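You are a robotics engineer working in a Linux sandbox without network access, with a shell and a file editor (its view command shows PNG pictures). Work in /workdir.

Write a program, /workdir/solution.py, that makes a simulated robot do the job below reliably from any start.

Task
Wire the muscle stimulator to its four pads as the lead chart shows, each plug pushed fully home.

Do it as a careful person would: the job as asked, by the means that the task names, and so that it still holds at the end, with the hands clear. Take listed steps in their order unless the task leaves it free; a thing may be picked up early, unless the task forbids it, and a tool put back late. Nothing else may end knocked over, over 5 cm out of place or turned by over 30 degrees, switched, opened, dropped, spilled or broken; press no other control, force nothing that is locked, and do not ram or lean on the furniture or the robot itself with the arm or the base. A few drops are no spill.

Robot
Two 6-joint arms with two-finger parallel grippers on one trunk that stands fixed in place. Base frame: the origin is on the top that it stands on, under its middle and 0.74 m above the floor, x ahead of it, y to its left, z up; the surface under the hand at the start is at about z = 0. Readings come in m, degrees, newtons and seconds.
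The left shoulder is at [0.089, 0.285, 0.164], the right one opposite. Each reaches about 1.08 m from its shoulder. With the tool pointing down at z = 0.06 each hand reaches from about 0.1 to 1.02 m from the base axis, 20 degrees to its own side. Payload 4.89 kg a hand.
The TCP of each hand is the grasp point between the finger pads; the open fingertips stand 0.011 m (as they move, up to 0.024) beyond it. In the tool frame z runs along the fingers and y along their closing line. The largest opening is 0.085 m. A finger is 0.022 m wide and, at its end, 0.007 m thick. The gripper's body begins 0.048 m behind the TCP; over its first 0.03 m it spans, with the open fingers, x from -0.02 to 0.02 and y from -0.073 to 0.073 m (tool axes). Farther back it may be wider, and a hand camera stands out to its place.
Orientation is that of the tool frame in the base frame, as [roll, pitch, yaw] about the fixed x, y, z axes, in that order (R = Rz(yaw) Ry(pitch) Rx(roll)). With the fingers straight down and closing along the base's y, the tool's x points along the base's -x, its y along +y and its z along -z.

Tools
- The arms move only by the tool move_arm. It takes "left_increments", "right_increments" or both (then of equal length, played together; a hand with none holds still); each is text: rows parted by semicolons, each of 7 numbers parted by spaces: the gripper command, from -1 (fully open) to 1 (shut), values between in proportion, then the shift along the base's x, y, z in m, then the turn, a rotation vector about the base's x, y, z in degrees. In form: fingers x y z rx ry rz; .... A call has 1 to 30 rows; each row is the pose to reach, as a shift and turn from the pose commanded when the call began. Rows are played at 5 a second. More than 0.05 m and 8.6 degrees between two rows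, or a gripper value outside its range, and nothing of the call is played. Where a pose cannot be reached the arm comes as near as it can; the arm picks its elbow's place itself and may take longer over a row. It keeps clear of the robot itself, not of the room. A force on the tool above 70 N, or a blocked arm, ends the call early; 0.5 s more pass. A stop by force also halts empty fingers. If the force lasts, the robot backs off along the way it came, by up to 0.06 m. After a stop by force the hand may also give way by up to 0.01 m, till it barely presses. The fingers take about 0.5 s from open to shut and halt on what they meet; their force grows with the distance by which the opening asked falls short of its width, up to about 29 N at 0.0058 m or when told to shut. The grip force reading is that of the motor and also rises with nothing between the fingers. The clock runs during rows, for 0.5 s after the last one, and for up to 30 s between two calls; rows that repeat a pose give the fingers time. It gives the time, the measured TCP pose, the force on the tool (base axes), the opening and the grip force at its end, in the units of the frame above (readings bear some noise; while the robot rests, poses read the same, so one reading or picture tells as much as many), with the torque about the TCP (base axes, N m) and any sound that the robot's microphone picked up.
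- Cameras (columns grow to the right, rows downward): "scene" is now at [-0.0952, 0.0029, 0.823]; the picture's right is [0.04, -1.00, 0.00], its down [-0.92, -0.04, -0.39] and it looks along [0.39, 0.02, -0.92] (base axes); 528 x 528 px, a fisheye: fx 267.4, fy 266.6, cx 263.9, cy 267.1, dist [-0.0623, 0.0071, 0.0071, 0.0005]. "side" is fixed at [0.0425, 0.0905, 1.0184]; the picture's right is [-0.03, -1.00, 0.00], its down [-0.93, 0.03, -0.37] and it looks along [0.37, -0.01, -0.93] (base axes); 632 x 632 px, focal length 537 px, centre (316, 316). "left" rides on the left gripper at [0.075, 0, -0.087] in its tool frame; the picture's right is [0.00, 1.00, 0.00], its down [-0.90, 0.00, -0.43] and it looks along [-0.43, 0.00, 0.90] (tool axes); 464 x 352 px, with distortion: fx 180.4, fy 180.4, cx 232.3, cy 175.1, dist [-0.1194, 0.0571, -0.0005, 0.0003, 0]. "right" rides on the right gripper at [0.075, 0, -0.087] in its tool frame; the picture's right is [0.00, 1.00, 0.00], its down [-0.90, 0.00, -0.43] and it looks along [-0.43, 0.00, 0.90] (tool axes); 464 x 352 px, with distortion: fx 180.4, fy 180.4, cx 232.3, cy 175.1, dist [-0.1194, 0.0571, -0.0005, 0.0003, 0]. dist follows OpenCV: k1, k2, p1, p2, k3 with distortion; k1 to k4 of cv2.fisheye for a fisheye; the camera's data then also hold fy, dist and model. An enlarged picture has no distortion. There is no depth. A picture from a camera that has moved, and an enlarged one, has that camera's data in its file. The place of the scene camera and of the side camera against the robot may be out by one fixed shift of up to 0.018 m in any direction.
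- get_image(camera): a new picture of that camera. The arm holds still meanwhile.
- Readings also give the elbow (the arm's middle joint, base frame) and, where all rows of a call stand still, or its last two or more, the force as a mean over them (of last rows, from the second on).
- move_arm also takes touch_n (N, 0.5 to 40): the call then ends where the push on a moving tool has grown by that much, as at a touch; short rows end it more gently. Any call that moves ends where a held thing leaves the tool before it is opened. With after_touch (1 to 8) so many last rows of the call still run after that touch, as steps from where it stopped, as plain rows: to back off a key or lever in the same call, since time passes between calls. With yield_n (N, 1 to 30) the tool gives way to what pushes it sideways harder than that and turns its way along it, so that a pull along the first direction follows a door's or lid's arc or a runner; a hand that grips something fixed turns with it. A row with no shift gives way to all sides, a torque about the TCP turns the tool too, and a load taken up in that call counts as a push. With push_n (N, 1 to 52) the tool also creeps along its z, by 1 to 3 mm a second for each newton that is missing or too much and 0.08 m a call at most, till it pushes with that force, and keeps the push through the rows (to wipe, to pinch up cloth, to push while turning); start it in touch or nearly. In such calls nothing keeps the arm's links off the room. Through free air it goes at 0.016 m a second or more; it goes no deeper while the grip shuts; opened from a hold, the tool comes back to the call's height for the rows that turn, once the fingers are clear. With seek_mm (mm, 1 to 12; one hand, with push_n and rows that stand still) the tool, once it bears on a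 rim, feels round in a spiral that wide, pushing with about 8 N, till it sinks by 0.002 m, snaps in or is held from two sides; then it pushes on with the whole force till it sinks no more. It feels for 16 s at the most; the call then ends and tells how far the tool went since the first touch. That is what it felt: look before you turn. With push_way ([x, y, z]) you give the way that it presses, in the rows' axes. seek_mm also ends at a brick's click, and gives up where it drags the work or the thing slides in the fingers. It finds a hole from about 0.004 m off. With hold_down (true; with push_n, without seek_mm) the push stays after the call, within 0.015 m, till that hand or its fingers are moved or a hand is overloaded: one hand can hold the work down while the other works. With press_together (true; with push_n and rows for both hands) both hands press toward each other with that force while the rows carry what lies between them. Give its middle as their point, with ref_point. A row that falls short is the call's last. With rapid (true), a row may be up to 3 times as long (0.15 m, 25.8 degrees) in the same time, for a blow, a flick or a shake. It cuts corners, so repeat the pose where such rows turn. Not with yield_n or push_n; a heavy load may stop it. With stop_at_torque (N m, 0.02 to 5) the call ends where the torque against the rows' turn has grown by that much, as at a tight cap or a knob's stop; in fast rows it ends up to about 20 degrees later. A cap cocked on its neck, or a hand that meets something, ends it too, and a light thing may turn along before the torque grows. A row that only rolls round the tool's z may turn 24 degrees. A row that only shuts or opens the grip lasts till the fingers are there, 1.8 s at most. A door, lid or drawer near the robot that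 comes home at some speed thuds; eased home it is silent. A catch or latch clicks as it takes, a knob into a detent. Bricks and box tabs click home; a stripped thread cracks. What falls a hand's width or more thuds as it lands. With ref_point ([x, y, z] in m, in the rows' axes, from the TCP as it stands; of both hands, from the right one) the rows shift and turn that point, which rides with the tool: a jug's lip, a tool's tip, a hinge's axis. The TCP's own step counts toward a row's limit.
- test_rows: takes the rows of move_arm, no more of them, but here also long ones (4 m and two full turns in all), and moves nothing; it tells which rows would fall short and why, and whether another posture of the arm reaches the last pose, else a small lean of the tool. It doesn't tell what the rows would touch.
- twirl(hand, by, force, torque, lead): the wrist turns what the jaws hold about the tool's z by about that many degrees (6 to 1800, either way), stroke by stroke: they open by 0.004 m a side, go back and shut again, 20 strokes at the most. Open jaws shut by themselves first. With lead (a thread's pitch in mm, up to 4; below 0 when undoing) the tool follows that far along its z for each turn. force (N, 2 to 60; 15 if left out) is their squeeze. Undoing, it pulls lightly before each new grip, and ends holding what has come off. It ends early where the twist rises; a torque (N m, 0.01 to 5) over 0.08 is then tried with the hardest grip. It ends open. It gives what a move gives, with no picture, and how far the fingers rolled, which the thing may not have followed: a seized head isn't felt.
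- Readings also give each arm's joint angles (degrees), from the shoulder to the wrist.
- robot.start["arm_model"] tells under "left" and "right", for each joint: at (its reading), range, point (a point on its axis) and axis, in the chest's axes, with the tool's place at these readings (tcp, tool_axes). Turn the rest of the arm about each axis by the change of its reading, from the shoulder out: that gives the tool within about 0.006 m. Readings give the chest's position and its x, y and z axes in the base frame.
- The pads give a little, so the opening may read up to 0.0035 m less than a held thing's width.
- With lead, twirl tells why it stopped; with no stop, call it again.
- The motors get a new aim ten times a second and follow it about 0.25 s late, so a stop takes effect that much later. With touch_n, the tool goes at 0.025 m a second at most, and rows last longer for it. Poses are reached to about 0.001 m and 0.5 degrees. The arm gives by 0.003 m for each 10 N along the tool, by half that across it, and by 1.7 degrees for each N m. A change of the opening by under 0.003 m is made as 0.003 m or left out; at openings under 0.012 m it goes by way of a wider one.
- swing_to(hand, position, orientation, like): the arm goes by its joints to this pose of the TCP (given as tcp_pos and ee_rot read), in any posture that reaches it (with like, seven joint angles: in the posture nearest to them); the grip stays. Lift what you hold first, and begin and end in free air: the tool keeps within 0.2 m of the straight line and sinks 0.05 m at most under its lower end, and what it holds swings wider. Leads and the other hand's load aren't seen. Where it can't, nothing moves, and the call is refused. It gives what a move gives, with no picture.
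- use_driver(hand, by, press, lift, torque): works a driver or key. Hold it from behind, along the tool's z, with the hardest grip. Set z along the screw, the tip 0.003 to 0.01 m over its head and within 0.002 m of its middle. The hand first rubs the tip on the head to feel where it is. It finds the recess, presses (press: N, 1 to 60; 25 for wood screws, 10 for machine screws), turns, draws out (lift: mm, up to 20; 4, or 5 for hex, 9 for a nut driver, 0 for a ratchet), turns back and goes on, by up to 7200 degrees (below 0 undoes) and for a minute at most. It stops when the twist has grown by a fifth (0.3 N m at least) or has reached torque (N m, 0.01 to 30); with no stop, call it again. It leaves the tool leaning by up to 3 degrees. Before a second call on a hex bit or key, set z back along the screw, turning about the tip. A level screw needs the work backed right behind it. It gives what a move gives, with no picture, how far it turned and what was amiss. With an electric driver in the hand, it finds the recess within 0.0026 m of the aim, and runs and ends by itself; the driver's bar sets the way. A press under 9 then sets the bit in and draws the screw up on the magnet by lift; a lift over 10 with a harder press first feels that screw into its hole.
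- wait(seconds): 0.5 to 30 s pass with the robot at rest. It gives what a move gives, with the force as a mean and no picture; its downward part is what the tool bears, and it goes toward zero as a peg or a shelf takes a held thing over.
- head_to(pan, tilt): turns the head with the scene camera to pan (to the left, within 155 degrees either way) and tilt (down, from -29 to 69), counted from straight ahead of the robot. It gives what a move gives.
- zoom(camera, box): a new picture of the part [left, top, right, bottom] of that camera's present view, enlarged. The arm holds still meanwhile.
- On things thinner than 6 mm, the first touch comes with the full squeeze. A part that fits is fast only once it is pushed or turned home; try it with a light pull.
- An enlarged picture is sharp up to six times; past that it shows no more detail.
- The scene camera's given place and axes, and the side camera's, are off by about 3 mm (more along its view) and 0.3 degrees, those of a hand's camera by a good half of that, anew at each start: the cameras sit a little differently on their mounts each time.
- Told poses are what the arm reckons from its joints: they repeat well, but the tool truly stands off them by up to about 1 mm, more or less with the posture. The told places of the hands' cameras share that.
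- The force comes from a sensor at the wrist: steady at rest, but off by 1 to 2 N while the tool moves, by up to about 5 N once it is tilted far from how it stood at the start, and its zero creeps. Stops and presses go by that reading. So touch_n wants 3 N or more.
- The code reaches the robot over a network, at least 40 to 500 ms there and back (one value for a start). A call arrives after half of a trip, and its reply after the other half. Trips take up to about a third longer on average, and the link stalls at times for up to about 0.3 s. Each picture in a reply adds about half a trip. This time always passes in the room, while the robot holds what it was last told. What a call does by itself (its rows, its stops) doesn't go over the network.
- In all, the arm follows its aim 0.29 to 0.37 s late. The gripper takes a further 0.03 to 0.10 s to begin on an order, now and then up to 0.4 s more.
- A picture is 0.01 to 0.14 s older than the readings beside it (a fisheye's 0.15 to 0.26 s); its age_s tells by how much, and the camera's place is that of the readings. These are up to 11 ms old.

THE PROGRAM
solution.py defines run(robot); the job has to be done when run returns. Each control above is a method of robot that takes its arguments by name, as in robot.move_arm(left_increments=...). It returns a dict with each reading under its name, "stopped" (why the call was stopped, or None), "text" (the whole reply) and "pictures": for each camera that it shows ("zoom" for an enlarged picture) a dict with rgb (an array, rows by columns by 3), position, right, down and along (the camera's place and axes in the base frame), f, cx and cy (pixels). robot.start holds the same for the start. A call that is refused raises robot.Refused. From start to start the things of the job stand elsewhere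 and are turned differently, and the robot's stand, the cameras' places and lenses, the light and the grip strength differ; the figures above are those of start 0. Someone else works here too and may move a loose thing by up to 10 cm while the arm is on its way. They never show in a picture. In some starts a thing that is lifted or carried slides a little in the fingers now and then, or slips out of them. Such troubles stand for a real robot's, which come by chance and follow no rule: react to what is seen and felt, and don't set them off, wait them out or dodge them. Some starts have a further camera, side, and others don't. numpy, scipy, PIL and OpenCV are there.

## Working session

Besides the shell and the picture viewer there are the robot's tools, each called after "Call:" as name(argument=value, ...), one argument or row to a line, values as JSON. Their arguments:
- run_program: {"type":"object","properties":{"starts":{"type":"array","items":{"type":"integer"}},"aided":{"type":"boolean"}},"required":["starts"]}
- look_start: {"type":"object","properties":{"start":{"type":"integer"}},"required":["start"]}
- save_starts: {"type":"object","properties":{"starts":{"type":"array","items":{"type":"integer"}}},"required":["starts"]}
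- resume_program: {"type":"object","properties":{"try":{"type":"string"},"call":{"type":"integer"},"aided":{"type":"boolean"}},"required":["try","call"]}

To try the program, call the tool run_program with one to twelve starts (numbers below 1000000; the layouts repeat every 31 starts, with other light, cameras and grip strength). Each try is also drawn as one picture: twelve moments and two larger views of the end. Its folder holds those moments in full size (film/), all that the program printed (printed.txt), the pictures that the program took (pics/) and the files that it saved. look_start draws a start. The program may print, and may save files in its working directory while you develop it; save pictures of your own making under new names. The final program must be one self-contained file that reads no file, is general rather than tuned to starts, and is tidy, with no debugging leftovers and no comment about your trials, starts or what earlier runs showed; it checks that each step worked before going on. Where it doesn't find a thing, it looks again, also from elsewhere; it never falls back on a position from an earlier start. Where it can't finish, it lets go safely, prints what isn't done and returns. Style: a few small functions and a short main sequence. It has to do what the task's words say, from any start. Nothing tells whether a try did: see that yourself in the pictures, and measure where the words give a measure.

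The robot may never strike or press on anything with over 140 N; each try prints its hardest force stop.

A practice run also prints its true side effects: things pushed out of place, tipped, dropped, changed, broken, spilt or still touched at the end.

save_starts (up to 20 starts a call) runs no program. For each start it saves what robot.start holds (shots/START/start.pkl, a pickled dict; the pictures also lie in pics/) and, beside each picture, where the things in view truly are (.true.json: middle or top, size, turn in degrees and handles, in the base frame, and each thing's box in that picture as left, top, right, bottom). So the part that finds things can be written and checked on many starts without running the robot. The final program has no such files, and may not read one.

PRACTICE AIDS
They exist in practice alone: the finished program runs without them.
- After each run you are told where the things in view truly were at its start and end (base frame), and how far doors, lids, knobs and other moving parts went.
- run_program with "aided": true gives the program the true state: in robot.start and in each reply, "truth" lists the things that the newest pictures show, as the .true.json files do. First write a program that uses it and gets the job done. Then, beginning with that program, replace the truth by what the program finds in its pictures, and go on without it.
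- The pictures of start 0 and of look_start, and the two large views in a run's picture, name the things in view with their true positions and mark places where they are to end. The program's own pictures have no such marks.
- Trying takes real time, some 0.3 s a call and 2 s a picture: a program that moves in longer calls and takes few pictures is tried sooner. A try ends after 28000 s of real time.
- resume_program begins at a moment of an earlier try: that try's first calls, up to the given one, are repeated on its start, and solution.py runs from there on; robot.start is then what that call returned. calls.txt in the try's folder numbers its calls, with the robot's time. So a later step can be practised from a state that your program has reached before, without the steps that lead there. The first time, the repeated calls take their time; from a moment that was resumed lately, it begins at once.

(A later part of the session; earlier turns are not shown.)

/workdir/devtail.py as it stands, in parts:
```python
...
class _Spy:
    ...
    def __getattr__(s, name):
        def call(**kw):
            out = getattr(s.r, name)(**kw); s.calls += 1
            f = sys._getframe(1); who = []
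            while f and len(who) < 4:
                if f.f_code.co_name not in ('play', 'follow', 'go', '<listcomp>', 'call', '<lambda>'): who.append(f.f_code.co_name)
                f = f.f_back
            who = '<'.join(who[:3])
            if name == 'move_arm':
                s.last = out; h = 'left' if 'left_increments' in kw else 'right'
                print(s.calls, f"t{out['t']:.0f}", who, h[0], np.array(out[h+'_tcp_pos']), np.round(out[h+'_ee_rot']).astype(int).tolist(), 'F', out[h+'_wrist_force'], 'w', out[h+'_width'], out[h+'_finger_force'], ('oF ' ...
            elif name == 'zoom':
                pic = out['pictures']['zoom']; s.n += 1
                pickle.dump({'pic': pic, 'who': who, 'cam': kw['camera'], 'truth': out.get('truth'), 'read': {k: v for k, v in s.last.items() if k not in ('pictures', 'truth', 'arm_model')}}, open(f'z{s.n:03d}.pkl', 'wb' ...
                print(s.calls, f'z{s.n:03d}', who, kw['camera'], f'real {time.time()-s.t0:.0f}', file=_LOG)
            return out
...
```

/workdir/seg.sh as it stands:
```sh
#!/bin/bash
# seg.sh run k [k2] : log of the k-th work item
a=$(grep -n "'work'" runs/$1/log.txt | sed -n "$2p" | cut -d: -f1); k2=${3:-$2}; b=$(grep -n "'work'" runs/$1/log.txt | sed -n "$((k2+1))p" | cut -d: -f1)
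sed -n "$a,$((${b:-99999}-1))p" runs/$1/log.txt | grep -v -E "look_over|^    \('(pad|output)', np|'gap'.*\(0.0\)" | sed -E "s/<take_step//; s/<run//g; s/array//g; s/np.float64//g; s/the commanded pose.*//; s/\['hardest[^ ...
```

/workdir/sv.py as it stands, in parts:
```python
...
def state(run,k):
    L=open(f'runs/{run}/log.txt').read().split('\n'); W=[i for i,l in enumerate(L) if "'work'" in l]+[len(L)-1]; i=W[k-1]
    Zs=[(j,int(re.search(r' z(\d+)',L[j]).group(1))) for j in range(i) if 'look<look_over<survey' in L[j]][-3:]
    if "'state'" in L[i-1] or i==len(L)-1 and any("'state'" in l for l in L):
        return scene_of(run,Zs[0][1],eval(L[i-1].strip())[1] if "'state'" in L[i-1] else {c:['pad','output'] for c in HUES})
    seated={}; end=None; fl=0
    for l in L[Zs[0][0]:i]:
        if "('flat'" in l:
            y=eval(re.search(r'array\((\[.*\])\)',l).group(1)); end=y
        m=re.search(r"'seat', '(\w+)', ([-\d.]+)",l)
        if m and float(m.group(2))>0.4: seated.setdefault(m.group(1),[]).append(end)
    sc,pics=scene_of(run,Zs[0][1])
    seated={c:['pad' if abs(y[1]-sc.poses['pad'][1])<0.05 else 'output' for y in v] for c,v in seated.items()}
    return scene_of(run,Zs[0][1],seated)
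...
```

View /workdir/runs/052_start138/film.png

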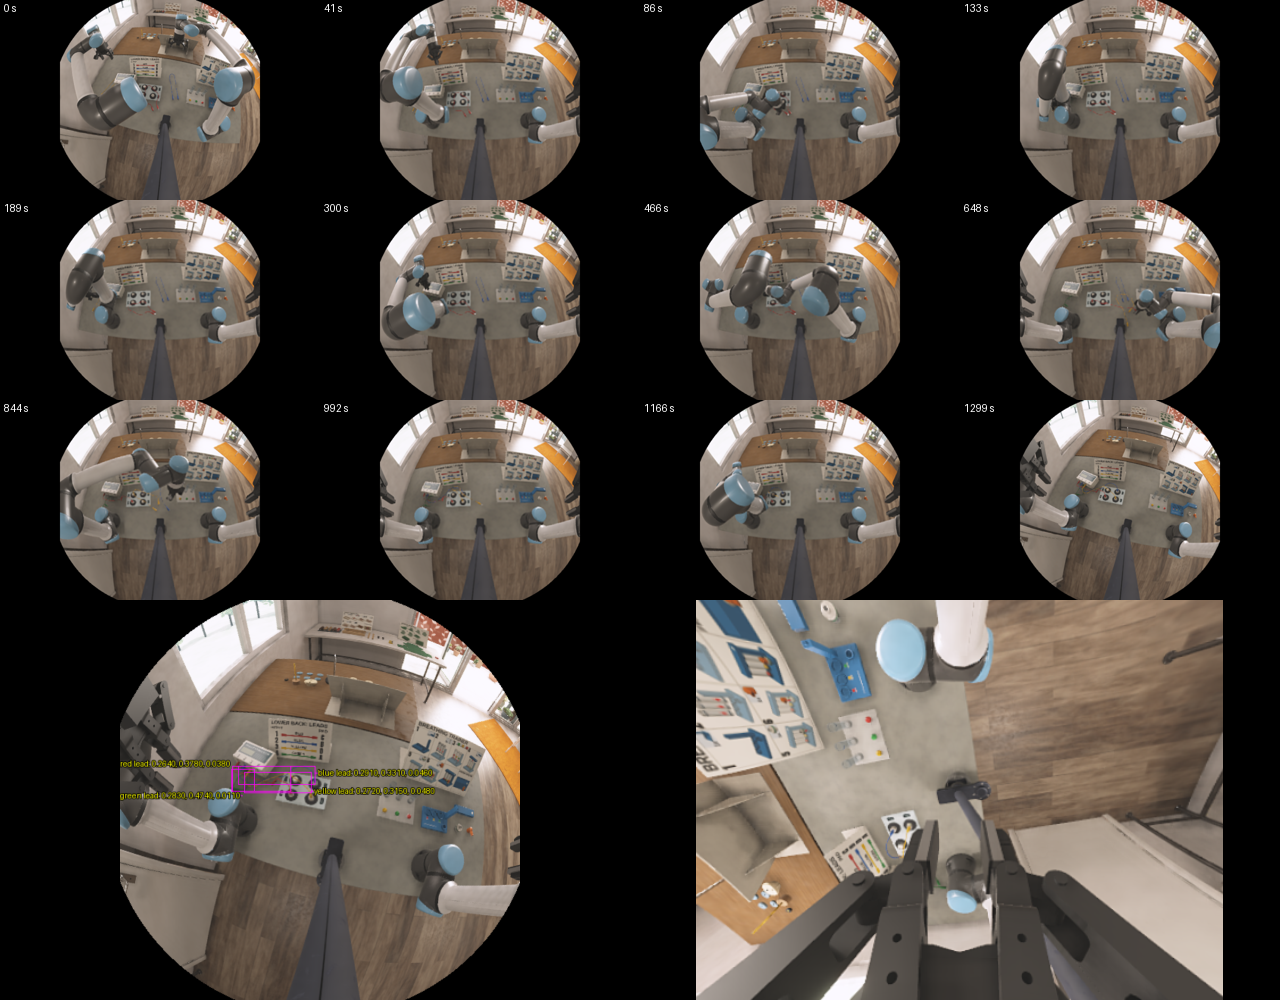

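```bash
cd /workdir; python sv.py 052_start138 1 3 4 5 6 8 >/dev/null; W=190 ./seg.sh 052_start138 3 | head -60
```

```text
 ('work', 'green', ['pad', 'output'], 'move_lead', ([ 0.228 , 0.5335, 0. , 140. ]), '')
59 t126 travel<pinch<move_lead l [0.3403 0.4954 0.2728] [-161, 16, 116] F [0.8, -0.3, 0.8] w 0.0196 0.1 
60 t128 travel<pinch<move_lead l [0.2 0.5822 0.0992] [180, 35, 120] F [0.9, 1.5, -0.1] w 0.0196 0.0 
61 z024 enlarged<look<sight left real 129
62 t130 come_down<pinch<move_lead l [0.2212 0.5431 0.0462] [-180, 35, 126] F [0.4, 1.5, -0.2] w 0.0196 0.1 
63 t132 come_down<pinch<move_lead l [0.2249 0.5381 0.0258] [-180, 35, 126] F [0.1, 1.4, 0.7] w 0.0196 0.0 
64 z025 enlarged<look<pinch left real 131
65 t133 grip<take<pinch l [0.2251 0.5371 0.0257] [-180, 35, 126] F [0.9, 1.2, 0.5] w 0.0024 28.7 
66 t134 pinch<move_lead l [0.2254 0.5371 0.0306] [-180, 35, 126] F [1.4, 0.8, -0.4] w 0.0024 28.3 
67 t139 travel<tip_up<move_lead r [0.3375 0.233 0.2899] [-156, 16, -49] F [0.1, -0.2, 1.1] w 0.0 23.5 
68 t142 travel<tip_up<move_lead r [0.3236 0.3363 0.1942] [-130, 0, -12] F [0.1, -0.4, 1.8] w 0.0 23.0 
69 z026 enlarged<look<tip_up right real 146
 ('flat', (1.0), ([ 0.3485, 0.437 , 0.0061, -11.2388, 0.028 , -0.0452]))
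70 t143 tip_up<move_lead r [0.3286 0.3355 0.1201] [-130, 0, -11] F [-0.2, 0.0, 1.8] w 0.0 23.1 
71 t145 bear_down<tip_up<move_lead r [0.328 0.334 0.0933] [-128, 0, -11] F [-4.2, -8.6, 42.5] w 0.0 22.8 
72 t148 tip_up<move_lead r [0.3241 0.3163 0.0704] [-130, 0, -11] F [-0.3, -0.8, 1.3] w 0.0 23.3 
73 t149 move_lead l [0.2249 0.5384 0.0331] [-180, 35, 126] F [-0.2, 1.1, 0.5] w 0.0024 28.8 row 1 (left hand): TOUCH; the c
74 t150 move_lead l [0.224 0.5383 0.034 ] [-180, 35, 126] F [1.1, 0.4, 0.1] w 0.0024 29.2 
75 t151 grip<release<let_go l [0.2241 0.5393 0.034 ] [-180, 35, 126] F [0.3, 1.0, 0.3] w 0.026 0.1 
76 t153 let_go<move_lead l [0.2078 0.5621 0.1058] [-180, 35, 126] F [0.7, 1.8, 0.3] w 0.0264 0.1 
77 t155 move_lead r [0.3267 0.3279 0.072 ] [-130, 0, -11] F [-2.4, -11.4, 3.7] w 0.0 23.3 
78 t156 ease_off<move_lead r [0.3263 0.3285 0.0745] [-130, 0, -11] F [-1.5, -8.0, -2.8] w 0.0 23.5 
79 t157 ease_off<move_lead r [0.3179 0.2852 0.1153] [-130, 0, -11] F [0.4, 0.1, 1.8] w 0.0 23.0 
80 t163 travel<retire<move_lead r [0.1988 0.0271 0.3268] [180, 0, -100] F [0.1, -0.4, 0.2] w 0.0 23.7 
81 t167 travel<retire<move_lead r [-0.0399 -0.2137 0.6724] [180, 0, -100] F [0.0, 0.4, -0.1] w 0.0 23.2 
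## green lead: it does not come up freely
82 t168 grip<release<let_go r [-0.0398 -0.2134 0.6722] [180, 0, -100] F [0.2, 0.2, 0.1] w 0.026 0.1 
83 t170 let_go<withdraw r [-0.0393 -0.2137 0.7344] [180, 0, -100] F [0.2, 0.1, 1.1] w 0.026 0.1 
84 t171 travel<retire<withdraw r [-0.0399 -0.2135 0.672 ] [-180, 0, -100] F [0.6, 0.3, 0.8] w 0.026 0.0 
85 t176 travel<retire<withdraw l [0.1662 0.1658 0.5616] [-174, -4, 105] F [-0.2, -0.1, 0.1] w 0.0264 0.0 
86 t178 travel<retire<withdraw l [-0.0397 0.214 0.6714] [180, 0, 100] F [0.1, 0.1, -0.1] w 0.0264 0.0 
 ('state', {'red': [], 'blue': [], 'yellow': [], 'green': []})Traceback (most recent call last):
  File "/workdir/sv.py", line 22, in <module>
    sc,pics=state(run,int(a)); im=draw(sc,pics)[20:,70:680].copy(); cv2.putText(im,f'{run} {a}',(3,14),0,0.5,(255,255,0),1); ims.append(im)
            ~~~~~^^^^^^^^^^^^
  File "/workdir/sv.py", line 8, in state
    return scene_of(run,Zs[0][1],eval(L[i-1].strip())[1] if "'state'" in L[i-1] else {c:['pad','output'] for c in HUES})
                        ~~^^^
IndexError: list index out of range
```

View /workdir/v/m.png

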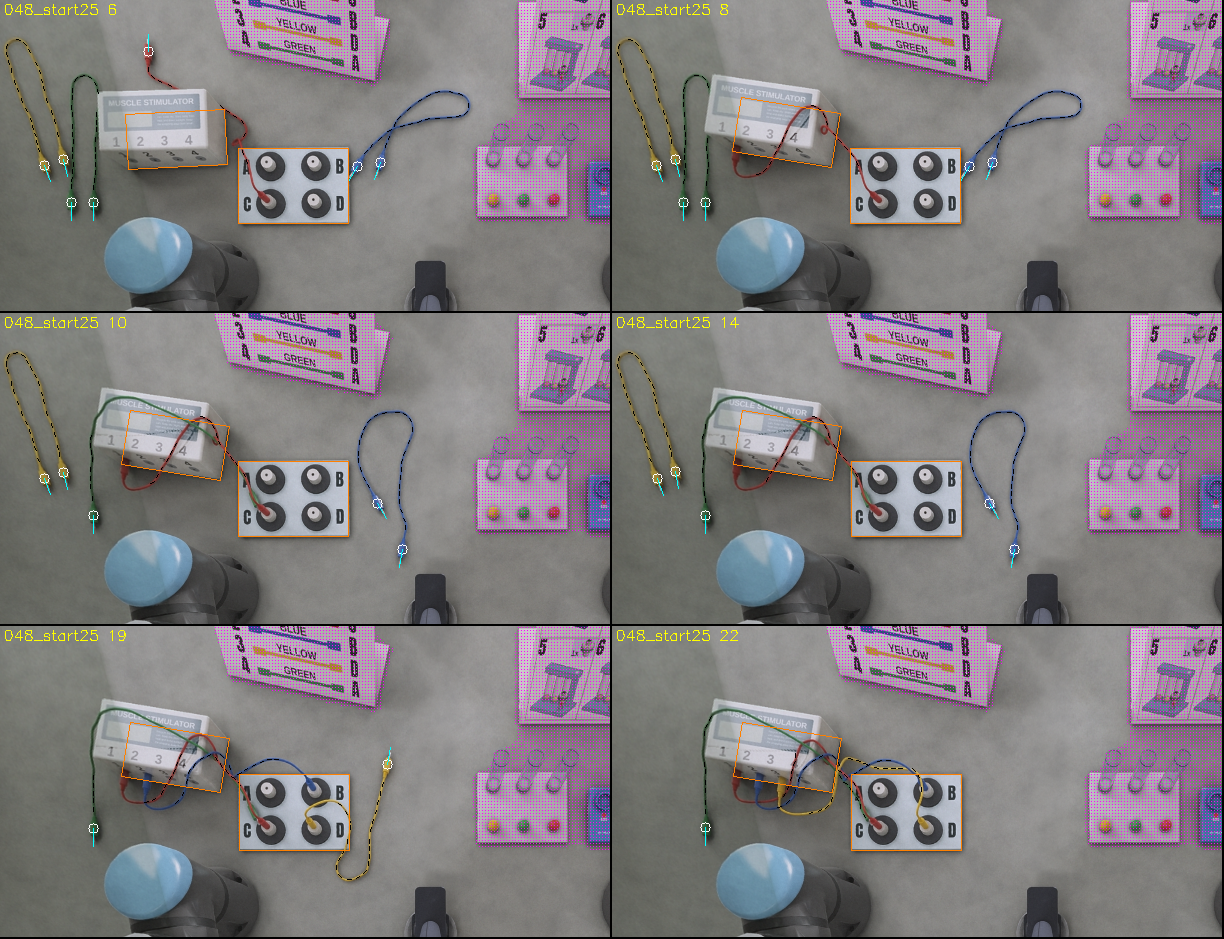

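```bash
cd /workdir; sed -i "s/not in ('play', 'follow', 'go',/not in ('enlarged', 'play', 'follow', 'go',/" devtail.py; sed -i "s/if 'look<look_over<survey' in L\[j\]/if 'look<look_over' in L[j]/" sv.py; python sv.py 052_start138 1 3 4 5 6 8 >/dev/null; for k in 5 6 7; do W=170 ./seg.sh 052_start138 $k | grep -vE "travel|look|grip<rel" ; done
```

```text
 ('work', 'green', ['pad', 'output'], 'move_lead', ([ 0.198 , 0.4975, 0. , 140. ]), '')
105 t229 come_down<pinch<move_lead l [0.2117 0.4941 0.0443] [-180, -35, 163] F [-0.5, -2.3, 0.3] w 0.02 0.0 
106 t231 come_down<pinch<move_lead l [0.2061 0.4956 0.026 ] [-180, -35, 163] F [-0.3, -1.9, 1.0] w 0.02 0.0 row 6 (left hand): TOUCH; the c
108 t232 grip<take<pinch l [0.2062 0.4956 0.026 ] [-180, -35, 163] F [-0.3, -1.9, 0.7] w 0.002 28.9 
109 t233 pinch<move_lead l [0.2062 0.4957 0.0311] [-180, -35, 163] F [-0.6, -2.1, 0.3] w 0.002 28.6 
 ('flat', (1.0), ([ 0.3603, 0.4389, 0.006 , -14.556 , -0.3408, 0.1275]))
113 t242 tip_up<move_lead r [0.3346 0.3393 0.1209] [-130, 0, -14] F [0.2, 0.0, 1.7] w 0.0 23.3 
114 t244 bear_down<tip_up<move_lead r [0.3338 0.3375 0.0935] [-129, 0, -14] F [-5.8, -7.7, 41.5] w 0.0 23.2 
115 t247 tip_up<move_lead r [0.3292 0.3169 0.0722] [-130, 0, -14] F [0.3, -0.3, 1.4] w 0.0 23.8 
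116 t253 move_lead l [0.2598 0.4815 0.1415] [180, -33, 163] F [-0.4, -1.8, -0.5] w 0.002 28.8 row 5 (left hand): TOUCH; the c
117 t259 move_lead l [0.2056 0.4954 0.041 ] [-180, -35, 163] F [-0.4, -2.4, 0.3] w 0.002 28.8 
119 t262 let_go<move_lead l [0.2332 0.4872 0.1513] [-180, -35, 163] F [-0.5, -1.9, -0.3] w 0.026 0.1 
120 t264 move_lead r [0.3323 0.3305 0.0726] [-130, 0, -14] F [-1.5, -11.2, 2.5] w 0.0 23.4 
121 t265 ease_off<move_lead r [0.3324 0.3311 0.0748] [-130, 0, -14] F [-2.0, -8.8, -3.0] w 0.0 23.4 
122 t266 ease_off<move_lead r [0.3219 0.2895 0.1159] [-130, 0, -14] F [0.3, 0.1, 1.2] w 0.0 23.6 
## green lead: it does not come up freely
126 t278 let_go<withdraw r [-0.0402 -0.2135 0.7344] [180, 0, -100] F [0.2, -0.4, 0.2] w 0.026 0.1 
 ('landing', 'left', ([ 0.2415, 0.4885, 0. , 170. ]), (0, 20), (0.10436207213970264), (([ 0.14, -0.09, 0. , 30. ]), 180))
 ('state', {'red': [], 'blue': [], 'yellow': [], 'green': []})
 ('work', 'green', ['pad', 'output'], 'move_lead', ([ 0.2415, 0.4885, 0. , 170. ]), '')
136 t303 come_down<pinch<move_lead l [0.2419 0.4797 0.0463] [-180, -20, 170] F [-0.5, -1.4, 1.0] w 0.02 0.0 
137 t305 come_down<pinch<move_lead l [0.2385 0.4797 0.0261] [-180, -20, 170] F [-0.1, -1.5, 0.8] w 0.02 0.1 row 6 (left hand): TOUCH; the c
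139 t306 grip<take<pinch l [0.2384 0.4797 0.0261] [-180, -20, 170] F [-0.2, -1.4, 0.1] w 0.0016 28.3 
140 t307 pinch<move_lead l [0.2387 0.4798 0.0312] [-180, -20, 170] F [0.7, -1.4, -0.5] w 0.0016 28.8 
 ('flat', (1.0), ([ 0.3617, 0.4443, 0.0057, -14.1033, -0.3637, 0.1077]))
144 t316 tip_up<move_lead r [0.3374 0.3448 0.1211] [-130, 0, -14] F [0.2, -0.4, 1.9] w 0.0 23.0 
145 t318 bear_down<tip_up<move_lead r [0.3365 0.3425 0.0936] [-128, 0, -14] F [-5.5, -11.1, 42.0] w 0.0 23.0 
146 t321 tip_up<move_lead r [0.3307 0.3193 0.072 ] [-130, 0, -14] F [0.2, 0.2, 1.7] w 0.0 23.0 
147 t325 move_lead l [0.2624 0.4752 0.0975] [-180, -20, 170] F [0.1, -1.3, -0.9] w 0.0016 28.6 row 3 (left hand): TOUCH; the c
148 t328 move_lead l [0.2384 0.4805 0.0416] [-180, -20, 170] F [-0.2, -0.8, 0.8] w 0.0016 28.7 
150 t331 let_go<move_lead l [0.2556 0.477 0.1582] [-180, -20, 170] F [-0.1, -1.0, -0.1] w 0.0256 0.1 
151 t334 move_lead r [0.3349 0.3359 0.0715] [-130, 0, -14] F [-2.9, -10.7, 2.9] w 0.0 23.7 
152 t335 ease_off<move_lead r [0.3344 0.3366 0.0747] [-130, 0, -14] F [-1.6, -6.3, -2.3] w 0.0 23.2 
153 t336 ease_off<move_lead r [0.3237 0.2938 0.1158] [-130, 0, -14] F [0.1, 0.1, 1.8] w 0.0 23.6 
## green lead: it does not come up freely
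157 t347 let_go<withdraw r [-0.0399 -0.2134 0.7348] [-180, 0, -100] F [-0.1, -0.2, 0.0] w 0.026 0.1 
 ('landing', 'left', ([ 0.2535, 0.5185, 0. , 140. ]), (20, 20), (0.03606282603898483), (([ 0.365, 0.685, 0. , -15. ]), 180))
 ('state', {'red': [], 'blue': [], 'yellow': [], 'green': []})
 ('work', 'green', ['pad', 'output'], 'move_lead', ([ 0.2535, 0.5185, 0. , 140. ]), '')
166 t372 come_down<pinch<move_lead l [0.2553 0.5192 0.0459] [-180, -20, 157] F [-0.7, -1.5, 0.5] w 0.0196 0.1 
167 t374 come_down<pinch<move_lead l [0.2512 0.5213 0.0263] [-180, -20, 157] F [-0.2, -1.9, 1.0] w 0.0196 0.0 row 6 (left hand): TOUCH; the c
169 t375 grip<take<pinch l [0.2512 0.5212 0.0263] [-180, -20, 157] F [0.1, -2.2, 0.4] w 0.0024 29.3 
170 t376 pinch<move_lead l [0.2514 0.5204 0.031 ] [-180, -20, 157] F [-0.3, -1.4, -0.3] w 0.0024 29.0 
 ('flat', (0.95), ([ 0.3593, 0.4518, 0.0054, -13.6815, -0.0794, 0.1397]))
174 t385 tip_up<move_lead r [0.3359 0.3569 0.1248] [145, -25, 166] F [-1.1, 0.0, 1.5] w 0.0 23.2 
175 t388 bear_down<tip_up<move_lead r [0.3358 0.3553 0.098 ] [143, -25, 167] F [-8.4, -10.4, 41.9] w 0.0 23.0 
176 t391 tip_up<move_lead r [0.3321 0.3372 0.0948] [142, -25, 168] F [-1.0, -0.1, 1.4] w 0.0 0.1 ['stops so far: 1, the hardest at 70 N'] row 13 (right hand): the force o
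177 t394 move_lead l [0.2636 0.5141 0.0664] [-180, -20, 157] F [1.7, -3.7, -2.3] w 0.0024 29.1 ['stops so far: 1, the hardest at 70 N'] row 2 (left hand): TOUCH; the c
178 t396 move_lead l [0.2532 0.5208 0.0442] [-180, -19, 157] F [3.8, -4.7, -1.8] w 0.0024 29.0 ['stops so far: 1, the hardest at 70 N'] row 2 (left hand): TOUCH; the c
180 t400 let_go<move_lead l [0.2675 0.5154 0.1622] [-180, -20, 157] F [-0.6, -1.4, -0.2] w 0.0256 0.1 ['stops so far: 1, the hardest at 70 N'] 
181 t402 move_lead r [0.3373 0.3529 0.0968] [142, -25, 168] F [-3.4, -13.2, 6.9] w 0.002 4.0 ['stops so far: 1, the hardest at 70 N'] 
182 t403 ease_off<move_lead r [0.3371 0.3557 0.1029] [142, -25, 168] F [-1.2, -0.5, 1.1] w 0.0 0.1 ['stops so far: 1, the hardest at 70 N'] 
183 t404 ease_off<move_lead r [0.3486 0.3156 0.1459] [142, -25, 168] F [-1.2, 0.4, 1.5] w 0.0 0.1 ['stops so far: 1, the hardest at 70 N'] 
## green lead: it does not come up freely
187 t414 let_go<withdraw r [-0.0402 -0.214 0.7345] [180, 0, -100] F [0.3, 0.2, 0.1] w 0.026 0.1 ['stops so far: 1, the hardest at 70 N'] 
 ('landing', 'left', ([ 0.192 , 0.6565, 0. , 150. ]), (0, 0), (0.049309118195491136), (([ 0.14, -0.09, 0. , 30. ]), 135))
 ('state', {'red': [], 'blue': [], 'yellow': [], 'green': []})Traceback (most recent call last):
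  File "/workdir/sv.py", line 22, in <module>
    sc,pics=state(run,int(a)); im=draw(sc,pics)[20:,70:680].copy(); cv2.putText(im,f'{run} {a}',(3,14),0,0.5,(255,255,0),1); ims.append(im)
            ~~~~~^^^^^^^^^^^^
  File "/workdir/sv.py", line 8, in state
    return scene_of(run,Zs[0][1],eval(L[i-1].strip())[1] if "'state'" in L[i-1] else {c:['pad','output'] for c in HUES})
  File "/workdir/tv.py", line 22, in scene_of
    chart=[z for z in (Z(run,k) for k in range(1,6)) if z['who'].startswith('look<look_at_chart')][-1]['pic']
          ~~~~~~~~~~~~~~~~~~~~~~~~~~~~~~~~~~~~~~~~~~~~~~~~~~~~~~~~~~~~~~~~~~~~~~~~~~~~~~~~~~~~~~~~^^^^
IndexError: list index out of range
```

View /workdir/v/m.png

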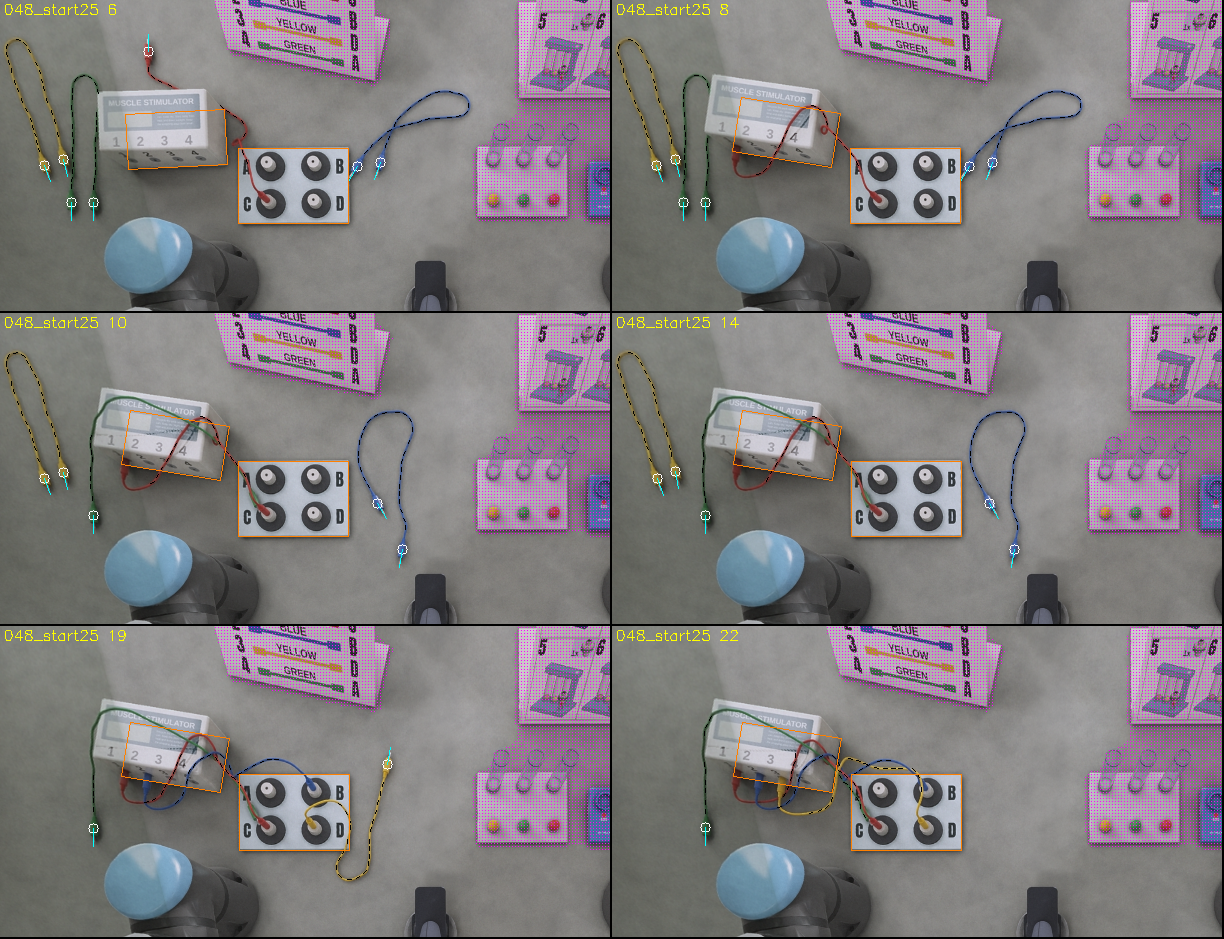

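```bash
cd /workdir; sed -i "s/z\['who'\].startswith('look<look_at_chart')/'look<look_at_chart' in z['who'] and 'look_over' not in z['who']/" tv.py; python sv.py 052_start138 1 3 4 5 6 8 >/dev/null; for r in runs/04[2-8]* runs/03[3-5]*; do [ -f $r/log.txt ] && grep -A2 -B2 "bear_down<tip_up" $r/log.txt | grep -E "tip_up|move_lead|flat" | sed -E "s/ +/ /g; s/array//; s/\['stops[^]]*\]//" | cut -c1-140 | sed "s/^/${r#runs/} /"; done | head -120
```

```text
042_start13  ('flat', np.float64(1.0), ([ 0.3626, 0.4608, 0.0021, 2.6906, 0.045 , -0.0588]))
042_start13 37 t91 tip_up<move_lead<take_step r [0.3664 0.3698 0.1205] [-160, 0, 3] F [-0.7, 0.0, 0.0] w 0.0 23.7 
042_start13 38 t94 bear_down<tip_up<move_lead r [0.3663 0.3692 0.0971] [-159, 0, 2] F [-7.6, -12.0, 43.5] w 0.0 23.4 
042_start13 39 t97 tip_up<move_lead<take_step r [0.3671 0.3584 0.0969] [-157, 0, 3] F [-6.3, 21.1, 45.1] w 0.0 23.5 
042_start13 40 t105 move_lead<take_step<run l [0.1603 0.6787 0.2079] [-180, 0, 166] F [0.0, 0.6, -0.5] w 0.0023 29.0 oF [-5.8, 21.7, 45.1] 
042_start15  ('flat', np.float64(0.99), ([ 0.3602, 0.4062, -0.0012, 3.7035, -0.1099, -0.0148]))
042_start15 185 t408 tip_up<move_lead<take_step r [0.3657 0.3149 0.1176] [-160, 0, 4] F [0.4, 0.1, 0.8] w 0.0 32.2 
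042_start15 186 t410 bear_down<tip_up<move_lead r [0.3663 0.3147 0.0974] [-159, 0, 4] F [-7.2, -9.8, 48.3] w 0.0 31.8 
042_start15 187 t413 tip_up<move_lead<take_step r [0.367 0.3044 0.0972] [-157, 0, 4] F [-3.2, 22.3, 46.5] w 0.0 31.8 
042_start15 188 t421 move_lead<take_step<run l [0.2775 0.5957 0.2083] [180, 0, -178] F [-0.6, -0.3, -0.5] w 0.0024 39.8 oF [-3.1, 22.6, 46.6] 
042_start16  ('flat', np.float64(1.0), ([ 0.3541, 0.3898, -0.0018, 2.4163, 0.1413, 0.1584]))
042_start16 69 t147 tip_up<move_lead<take_step r [0.3579 0.298 0.1164] [160, 0, -178] F [0.6, -0.8, -0.2] w 0.0 30.3 
042_start16 70 t150 bear_down<tip_up<move_lead r [0.3581 0.2976 0.0972] [159, 0, -178] F [-6.9, -12.7, 48.9] w 0.0 30.6 
042_start16 71 t152 tip_up<move_lead<take_step r [0.3588 0.2878 0.0973] [157, 1, -178] F [-4.1, 20.4, 48.7] w 0.0 29.9 
042_start16 72 t159 move_lead<take_step<run l [0.2664 0.4922 0.1625] [-180, -31, -150] F [0.2, -1.1, -3.0] w 0.002 37.9 oF [-3.2, 21.0, 48.7] 
042_start18  ('flat', np.float64(1.0), ([ 0.4049, 0.4097, 0.004 , 6.3937, 0.137 , -0.0889]))
042_start18 38 t68 tip_up<move_lead<take_step r [0.4146 0.3186 0.1224] [-160, 0, 7] F [-0.6, 0.5, 0.3] w 0.0 25.9 
042_start18 39 t70 bear_down<tip_up<move_lead r [0.4148 0.3183 0.0981] [-159, 0, 6] F [-8.0, -9.2, 44.6] w 0.0 25.7 
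042_start18 40 t73 tip_up<move_lead<take_step r [0.4164 0.3078 0.098 ] [-157, 0, 7] F [-5.8, 22.1, 44.8] w 0.0 26.4 
042_start18 41 t80 move_lead<take_step<run l [0.2934 0.4926 0.1759] [180, -18, 177] F [0.3, 0.0, -0.2] w 0.0027 29.3 oF [-5.4, 22.8, 44.6] 
042_start45  ('flat', np.float64(1.0), ([ 0.3323, 0.4379, 0.0021, 2.1582, -0.2466, 0.0004]))
042_start45 59 t110 tip_up<move_lead<take_step r [0.3357 0.3355 0.1173] [130, 0, -178] F [-2.0, 1.7, 1.6] w 0.0 35.2 
042_start45 60 t113 bear_down<tip_up<move_lead r [0.3361 0.3336 0.0927] [128, 0, -178] F [-4.9, -3.6, 46.9] w 0.0 35.5 
042_start45 61 t116 tip_up<move_lead<take_step r [0.3365 0.32 0.0907] [127, 1, -178] F [-2.4, 17.7, 44.1] w 0.0 35.2 
042_start45 62 t123 move_lead<take_step<run l [0.2215 0.5686 0.1909] [-180, 29, 126] F [-0.1, -1.0, -0.4] w 0.0016 43.8 oF [-2.5, 17.4, 44.4] 
042_start45  ('flat', np.float64(1.0), ([ 0.3322, 0.4369, 0.0008, 2.4715, -0.2082, 0.0159]))
042_start45 95 t214 tip_up<move_lead<take_step r [0.3366 0.3341 0.1157] [130, 0, -177] F [-2.0, 2.1, 1.5] w 0.0 35.1 
042_start45 96 t216 bear_down<tip_up<move_lead r [0.3362 0.3336 0.0928] [128, 0, -177] F [-5.8, -1.2, 49.1] w 0.0 35.3 
042_start45 97 t219 tip_up<move_lead<take_step r [0.3368 0.319 0.0906] [127, 0, -177] F [-6.3, 16.8, 45.4] w 0.0 35.1 
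042_start45 98 t227 move_lead<take_step<run l [0.1469 0.6342 0.2004] [-180, 17, 158] F [-0.3, -0.1, -0.9] w 0.006 41.4 oF [-6.1, 16.7, 45.7] 
045_start13  ('flat', np.float64(1.0), ([ 0.3623, 0.4606, 0.0018, 2.7218, 0.0504, -0.0458]))
045_start13 37 t89 tip_up<move_lead<take_step r [0.3662 0.3695 0.12 ] [-160, 0, 3] F [-0.4, -0.9, 0.5] w 0.0 23.3 
045_start13 38 t92 bear_down<tip_up<move_lead r [0.3663 0.3688 0.0971] [-159, 0, 3] F [-7.4, -11.5, 44.2] w 0.0 23.5 
045_start13 39 t95 tip_up<move_lead<take_step r [0.3671 0.3575 0.0968] [-157, 0, 3] F [-4.1, 20.1, 45.3] w 0.0 23.7 
045_start13 40 t103 move_lead<take_step<run l [0.1605 0.6784 0.2075] [180, 0, 166] F [0.4, 0.7, -0.7] w 0.0023 28.6 oF [-3.7, 21.0, 44.8] 
045_start44  ('flat', np.float64(1.0), ([0.3628, 0.4606, 0.0017, 2.7069, 0.116 , 0.0112]))
045_start44 38 t76 tip_up<move_lead<take_step r [0.3665 0.3691 0.1201] [-160, 0, 3] F [-1.0, -1.1, 0.1] w 0.0 34.8 
045_start44 39 t78 bear_down<tip_up<move_lead r [0.3665 0.3688 0.0976] [-159, 0, 3] F [-7.2, -10.6, 43.4] w 0.0 34.7 
045_start44 40 t81 tip_up<move_lead<take_step r [0.3675 0.3577 0.0975] [-157, 0, 3] F [-3.5, 21.3, 43.7] w 0.0 34.5 
045_start44 41 t89 move_lead<take_step<run l [0.155 0.6782 0.2079] [180, 0, 167] F [0.0, 0.5, -0.3] w 0.0059 40.3 oF [-3.7, 21.5, 43.3] 
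045_start50  ('flat', np.float64(1.0), ([ 0.3442, 0.3522, 0.005 , -6.8548, 0.0687, 0.0084]))
045_start50 50 t108 tip_up<move_lead<take_step r [0.333 0.2611 0.1232] [-160, 0, -7] F [-0.6, -1.5, 0.1] w 0.0 28.9 
045_start50 51 t111 bear_down<tip_up<move_lead r [0.3328 0.2608 0.0973] [-159, 0, -7] F [-7.5, -11.4, 43.9] w 0.0 29.0 
045_start50 52 t114 tip_up<move_lead<take_step r [0.3321 0.2502 0.0971] [-157, 0, -7] F [-2.1, 20.4, 44.4] w 0.0 29.2 
045_start50 53 t122 move_lead<take_step<run l [0.2881 0.4806 0.2057] [-180, -16, 160] F [-0.3, -0.2, 0.6] w 0.0108 36.2 oF [-2.0, 21.2, 43.9] 
046_start32  ('flat', np.float64(1.0), ([0.3649, 0.4184, 0.0042, 9.7884, 0.1501, 0.1891]))
046_start32 38 t62 tip_up<move_lead<take_step r [0.3804 0.3283 0.1222] [160, 0, -170] F [-1.5, 0.1, 1.4] w 0.0 33.2 
046_start32 39 t64 bear_down<tip_up<move_lead r [0.3806 0.3281 0.0971] [159, 0, -170] F [-8.5, -10.5, 43.2] w 0.0 33.5 
046_start32 40 t67 tip_up<move_lead<take_step r [0.3833 0.3159 0.0967] [158, 0, -170] F [-8.1, 18.8, 41.8] w 0.0 33.2 
046_start32 41 t74 move_lead<take_step<run l [0.2879 0.5848 0.208 ] [180, 0, 173] F [-0.4, 0.1, -0.9] w 0.0025 43.2 oF [-7.8, 19.1, 41.7] 
046_start35  ('flat', np.float64(1.0), ([ 0.3656, 0.4177, -0.002 , 10.2989, -0.0009, -0.0076]))
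046_start35 38 t69 tip_up<move_lead<take_step r [0.3821 0.3278 0.1166] [-160, 0, 10] F [-0.2, 0.0, -0.1] w 0.0 20.1 
046_start35 39 t71 bear_down<tip_up<move_lead r [0.3825 0.3278 0.0975] [-159, 0, 10] F [-8.1, -11.5, 47.7] w 0.0 20.3 
046_start35 40 t74 tip_up<move_lead<take_step r [0.3843 0.3176 0.0974] [-157, -1, 10] F [-8.0, 20.8, 47.6] w 0.0 20.5 
046_start35 41 t82 move_lead<take_step<run l [0.2702 0.4607 0.205 ] [180, -16, -180] F [0.0, 1.3, -2.8] w 0.012 25.0 oF [-7.2, 20.9, 47.8] 
046_start40  ('flat', np.float64(1.0), ([0.3532, 0.2192, 0.0006, 5.0853, 0.2543, 0.0458]))
046_start40 54 t104 tip_up<move_lead<take_step r [0.3616 0.1276 0.1186] [-160, 0, 5] F [-0.1, 1.0, 0.7] w 0.0 21.9 
046_start40 55 t106 bear_down<tip_up<move_lead r [0.3616 0.1274 0.0972] [-159, 0, 5] F [-9.5, -8.5, 50.5] w 0.0 22.1 
046_start40 56 t109 tip_up<move_lead<take_step r [0.363 0.116 0.0969] [-157, 0, 6] F [-10.7, 20.2, 50.7] w 0.0 21.6 
046_start40 57 t116 move_lead<take_step<run l [0.2579 0.3163 0.1754] [-180, 17, 33] F [-0.7, 0.1, 0.1] w 0.0024 30.9 oF [-10.1, 20.6, 50.4] 
046_start41  ('flat', np.float64(1.0), ([ 0.371 , 0.1922, 0.0013, -5.8031, 0.4169, -0.0227]))
046_start41 35 t54 tip_up<move_lead<take_step r [0.3613 0.1009 0.1194] [-160, 0, -6] F [-0.9, 0.3, 0.6] w 0.0 32.3 
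046_start41 36 t56 bear_down<tip_up<move_lead r [0.3619 0.1005 0.0972] [-159, 0, -6] F [-10.6, -6.6, 49.2] w 0.0 31.9 
046_start41 37 t59 tip_up<move_lead<take_step r [0.3613 0.0887 0.097 ] [-157, 0, -5] F [-4.9, 21.6, 48.5] w 0.0 31.8 
046_start41 38 t66 move_lead<take_step<run l [0.2453 0.2606 0.1622] [-180, -31, -177] F [0.0, -0.2, -0.3] w 0.0017 39.3 oF [-4.0, 21.9, 48.8] 
046_start76  ('flat', np.float64(0.95), ([ 0.3488, 0.4385, 0.0007, -7.2964, -0.198 , -0.0059]))
046_start76 70 t143 tip_up<move_lead<take_step r [0.3361 0.3428 0.1208] [145, -25, 173] F [0.5, 3.1, -1.4] w 0.0 24.8 
046_start76 71 t145 bear_down<tip_up<move_lead r [0.3357 0.3405 0.0975] [143, -25, 174] F [-7.0, -8.6, 44.4] w 0.0 24.8 
046_start76 72 t148 tip_up<move_lead<take_step r [0.3345 0.3292 0.0969] [141, -24, 175] F [0.4, 22.7, 46.8] w 0.0 24.7 
046_start76 73 t156 move_lead<take_step<run l [0.2115 0.5764 0.1909] [-180, 29, 126] F [-0.3, -1.0, -0.1] w 0.002 30.5 oF [0.7, 23.2, 46.9] 
046_start76  ('flat', np.float64(1.0), ([ 0.3489, 0.4361, 0.0009, -7.4203, -0.2251, -0.0209]))
046_start76 106 t253 tip_up<move_lead<take_step r [0.3358 0.3344 0.1155] [130, 0, 173] F [1.9, 3.5, -2.8] w 0.0 25.0 
046_start76 107 t255 bear_down<tip_up<move_lead r [0.3357 0.3339 0.0931] [128, 0, 173] F [-1.6, 0.0, 44.7] w 0.0 24.7 
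046_start76 108 t258 tip_up<move_lead<take_step r [0.3338 0.3191 0.091 ] [127, 0, 173] F [3.7, 19.0, 42.6] w 0.0 24.9 
046_start76 109 t264 move_lead<take_step<run l [0.1846 0.664 0.1786] [180, 0, 156] F [0.1, 0.0, -0.4] w 0.002 30.7 oF [3.7, 18.7, 42.9] 
047_start107  ('flat', np.float64(0.94), ([ 0.3452, 0.4375, 0.0046, -10.6019, -0.0009, 0.0757]))
047_start107 84 t197 tip_up<move_lead<take_step r [0.3272 0.3419 0.1245] [145, -25, 170] F [-1.0, 0.2, -0.8] w 0.0 29.1 
047_start107 85 t199 bear_down<tip_up<move_lead r [0.327 0.3401 0.0979] [143, -25, 170] F [-10.2, -10.4, 41.8] w 0.0 29.3 
047_start107 86 t202 tip_up<move_lead<take_step r [0.3255 0.3289 0.0971] [141, -25, 172] F [-0.5, 21.6, 43.9] w 0.0 28.9 
047_start107 87 t209 move_lead<take_step<run l [0.2692 0.5223 0.1754] [-180, -18, 163] F [0.6, -0.2, -1.7] w 0.0024 35.9 oF [-1.2, 18.5, 43.7] 
047_start107  ('flat', np.float64(1.0), ([ 0.3432, 0.4349, 0.0028, -10.5029, -0.1495, 0.1424]))
047_start107 120 t305 tip_up<move_lead<take_step r [0.3247 0.3333 0.1175] [130, 0, 170] F [-1.0, 0.1, -2.3] w 0.0 28.5 
047_start107 121 t307 bear_down<tip_up<move_lead r [0.324 0.3321 0.0925] [128, 0, 170] F [-5.1, -6.9, 41.2] w 0.0 28.9 
047_start107 122 t310 tip_up<move_lead<take_step r [0.3216 0.3181 0.0905] [126, 1, 170] F [1.2, 14.8, 44.4] w 0.0 29.0 
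047_start107 123 t318 move_lead<take_step<run l [0.196 0.6571 0.2076] [180, 0, 156] F [0.7, 0.3, 0.1] w 0.0024 35.7 oF [1.3, 15.2, 44.7] 
048_start21  ('flat', np.float64(1.0), ([ 0.3594, 0.439 , -0.0018, -8.9357, 0.208 , 0.0224]))
048_start21 102 t244 tip_up<move_lead<take_step r [0.3454 0.3484 0.1156] [-160, 0, -9] F [-0.6, 0.6, -2.5] w 0.0 30.7 
048_start21 103 t246 bear_down<tip_up<move_lead r [0.3455 0.3485 0.0976] [-159, 0, -9] F [-7.1, -11.4, 47.5] w 0.0 30.6 
048_start21 104 t249 tip_up<move_lead<take_step r [0.3439 0.3384 0.0977] [-156, 0, -9] F [-0.3, 23.0, 45.1] w 0.0 31.5 
048_start21 105 t257 move_lead<take_step<run l [0.3629 0.611 0.2078] [180, 0, 156] F [0.2, -0.1, -0.8] w 0.002 38.6 oF [0.2, 23.6, 44.9] 
048_start24  ('flat', np.float64(1.0), ([ 0.3371, 0.4688, 0.0011, 16.3165, -0.0343, 0.0317]))
048_start24 207 t398 tip_up<move_lead<take_step r [0.3644 0.3759 0.118 ] [145, 0, -164] F [0.3, 1.3, -0.2] w 0.0 27.5 
048_start24 208 t400 bear_down<tip_up<move_lead r [0.3646 0.3746 0.0966] [144, 0, -164] F [-7.6, -8.1, 44.4] w 0.0 27.4 
048_start24 209 t403 tip_up<move_lead<take_step r [0.3678 0.3639 0.0964] [142, 1, -163] F [-9.2, 19.5, 47.5] w 0.0 27.9 
048_start24 210 t411 move_lead<take_step<run l [0.255 0.6937 0.2071] [180, 0, 120] F [-0.1, -0.5, -0.3] w 0.0019 36.8 oF [-9.2, 20.2, 46.9] 
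048_start25  ('flat', np.float64(0.99), ([ 0.3586, 0.5125, 0.0004, -8.7038, 0.1767, 0.0155]))
048_start25 308 t651 tip_up<move_lead<take_step r [0.3443 0.4156 0.1159] [-145, 0, -9] F [0.7, -3.1, -0.1] w 0.0 17.4  
048_start25 309 t654 bear_down<tip_up<move_lead r [0.3444 0.415 0.0964] [-143, -1, -9] F [-4.7, -12.1, 44.6] w 0.0 17.6  
048_start25 310 t656 tip_up<move_lead<take_step r [0.3425 0.4035 0.0949] [-141, 0, -9] F [3.5, 18.4, 42.8] w 0.0 19.8  
048_start25 311 t664 move_lead<take_step<run l [0.251 0.6701 0.2078] [180, 0, 0] F [0.6, 0.1, -0.7] w 0.0025 21.1 oF [4.2, 18.9, 42.9]  
048_start25  ('flat', np.float64(0.96), ([ 0.3599, 0.5103, 0.0008, -9.7172, 0.1063, -0.0389]))
048_start25 655 t1486 tip_up<move_lead<take_step r [0.3447 0.4196 0.1221] [-160, 25, -10] F [0.2, -2.4, 0.6] w 0.0 17.5  
048_start25 656 t1489 bear_down<tip_up<move_lead r [0.3452 0.4193 0.1009] [-159, 25, -9] F [-7.6, -13.6, 47.1] w 0.0 17.3  
048_start25 657 t1491 tip_up<move_lead<take_step r [0.3437 0.4086 0.1002] [-156, 25, -8] F [2.2, 21.5, 43.7] w 0.0 18.3  
048_start25 658 t1498 move_lead<take_step<run l [0.2189 0.6697 0.1779] [-180, 0, 180] F [-0.3, -0.1, -0.7] w 0.0115 21.7 oF [0.8, 20.2, 43.7]  
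033_start14  ('flat', np.float64(1.0), ([ 0.3317, 0.4416, 0.003 , 1.974 , -0.1693, 0.1006]))
033_start14 34 t67 tip_up<move_lead<take_step r [0.3355 0.3383 0.1178] [130, 0, -178] F [2.0, -1.1, 0.6] w 0.0 31.8 
033_start14 35 t69 bear_down<tip_up<move_lead r [0.3354 0.3366 0.0937] [128, 0, -178] F [-2.2, -8.0, 45.5] w 0.0 31.4 
033_start14 36 t72 tip_up<move_lead<take_step r [0.3359 0.3232 0.0918] [127, 1, -178] F [1.1, 15.0, 47.7] w 0.0 31.9 
033_start14 37 t80 move_lead<take_step<run l [0.2033 0.5816 0.1907] [180, 29, 126] F [-0.5, -0.1, -1.0] w 0.0015 41.2 oF [0.7, 14.7, 47.7] 
033_start14  ('flat', np.float64(1.0), ([ 0.3467, 0.441 , 0.0013, 4.5413, -0.126 , 0.0874]))
033_start14 296 t640 tip_up<move_lead<take_step r [0.3553 0.3385 0.1157] [130, 0, -175] F [1.9, -1.2, 1.3] w 0.0 30.1 
033_start14 297 t642 bear_down<tip_up<move_lead r [0.355 0.3374 0.0938] [128, 0, -175] F [-3.7, -5.3, 48.8] w 0.0 29.7 
033_start14 298 t645 tip_up<move_lead<take_step r [0.3562 0.3236 0.0921] [127, 0, -175] F [-1.7, 15.2, 49.2] w 0.0 29.1 
033_start14 299 t653 move_lead<take_step<run l [0.1895 0.6646 0.2072] [-180, 0, 156] F [-0.8, -0.6, -0.5] w 0.0019 40.7 oF [-1.5, 14.8, 49.3] 
033_start4  ('flat', np.float64(1.0), ([ 0.3681, 0.4152, -0.0039, 10.116 , -0.2331, -0.0495]))
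033_start4 35 t68 tip_up<move_lead<take_step r [0.3835 0.3257 0.1143] [-160, 0, 10] F [0.0, 1.3, -1.1] w 0.0 34.7 
033_start4 36 t70 bear_down<tip_up<move_lead r [0.3833 0.3254 0.0964] [-159, 0, 10] F [-8.3, -10.3, 49.1] w 0.0 33.5 
033_start4 37 t73 tip_up<move_lead<take_step r [0.3858 0.3152 0.0964] [-157, -1, 10] F [-9.0, 22.9, 47.9] w 0.0 33.4 
033_start4 38 t81 move_lead<take_step<run l [0.2742 0.4617 0.2051] [-180, -16, 180] F [0.7, -0.1, -0.3] w 0.0119 42.0 oF [-8.6, 21.2, 47.7] 
```

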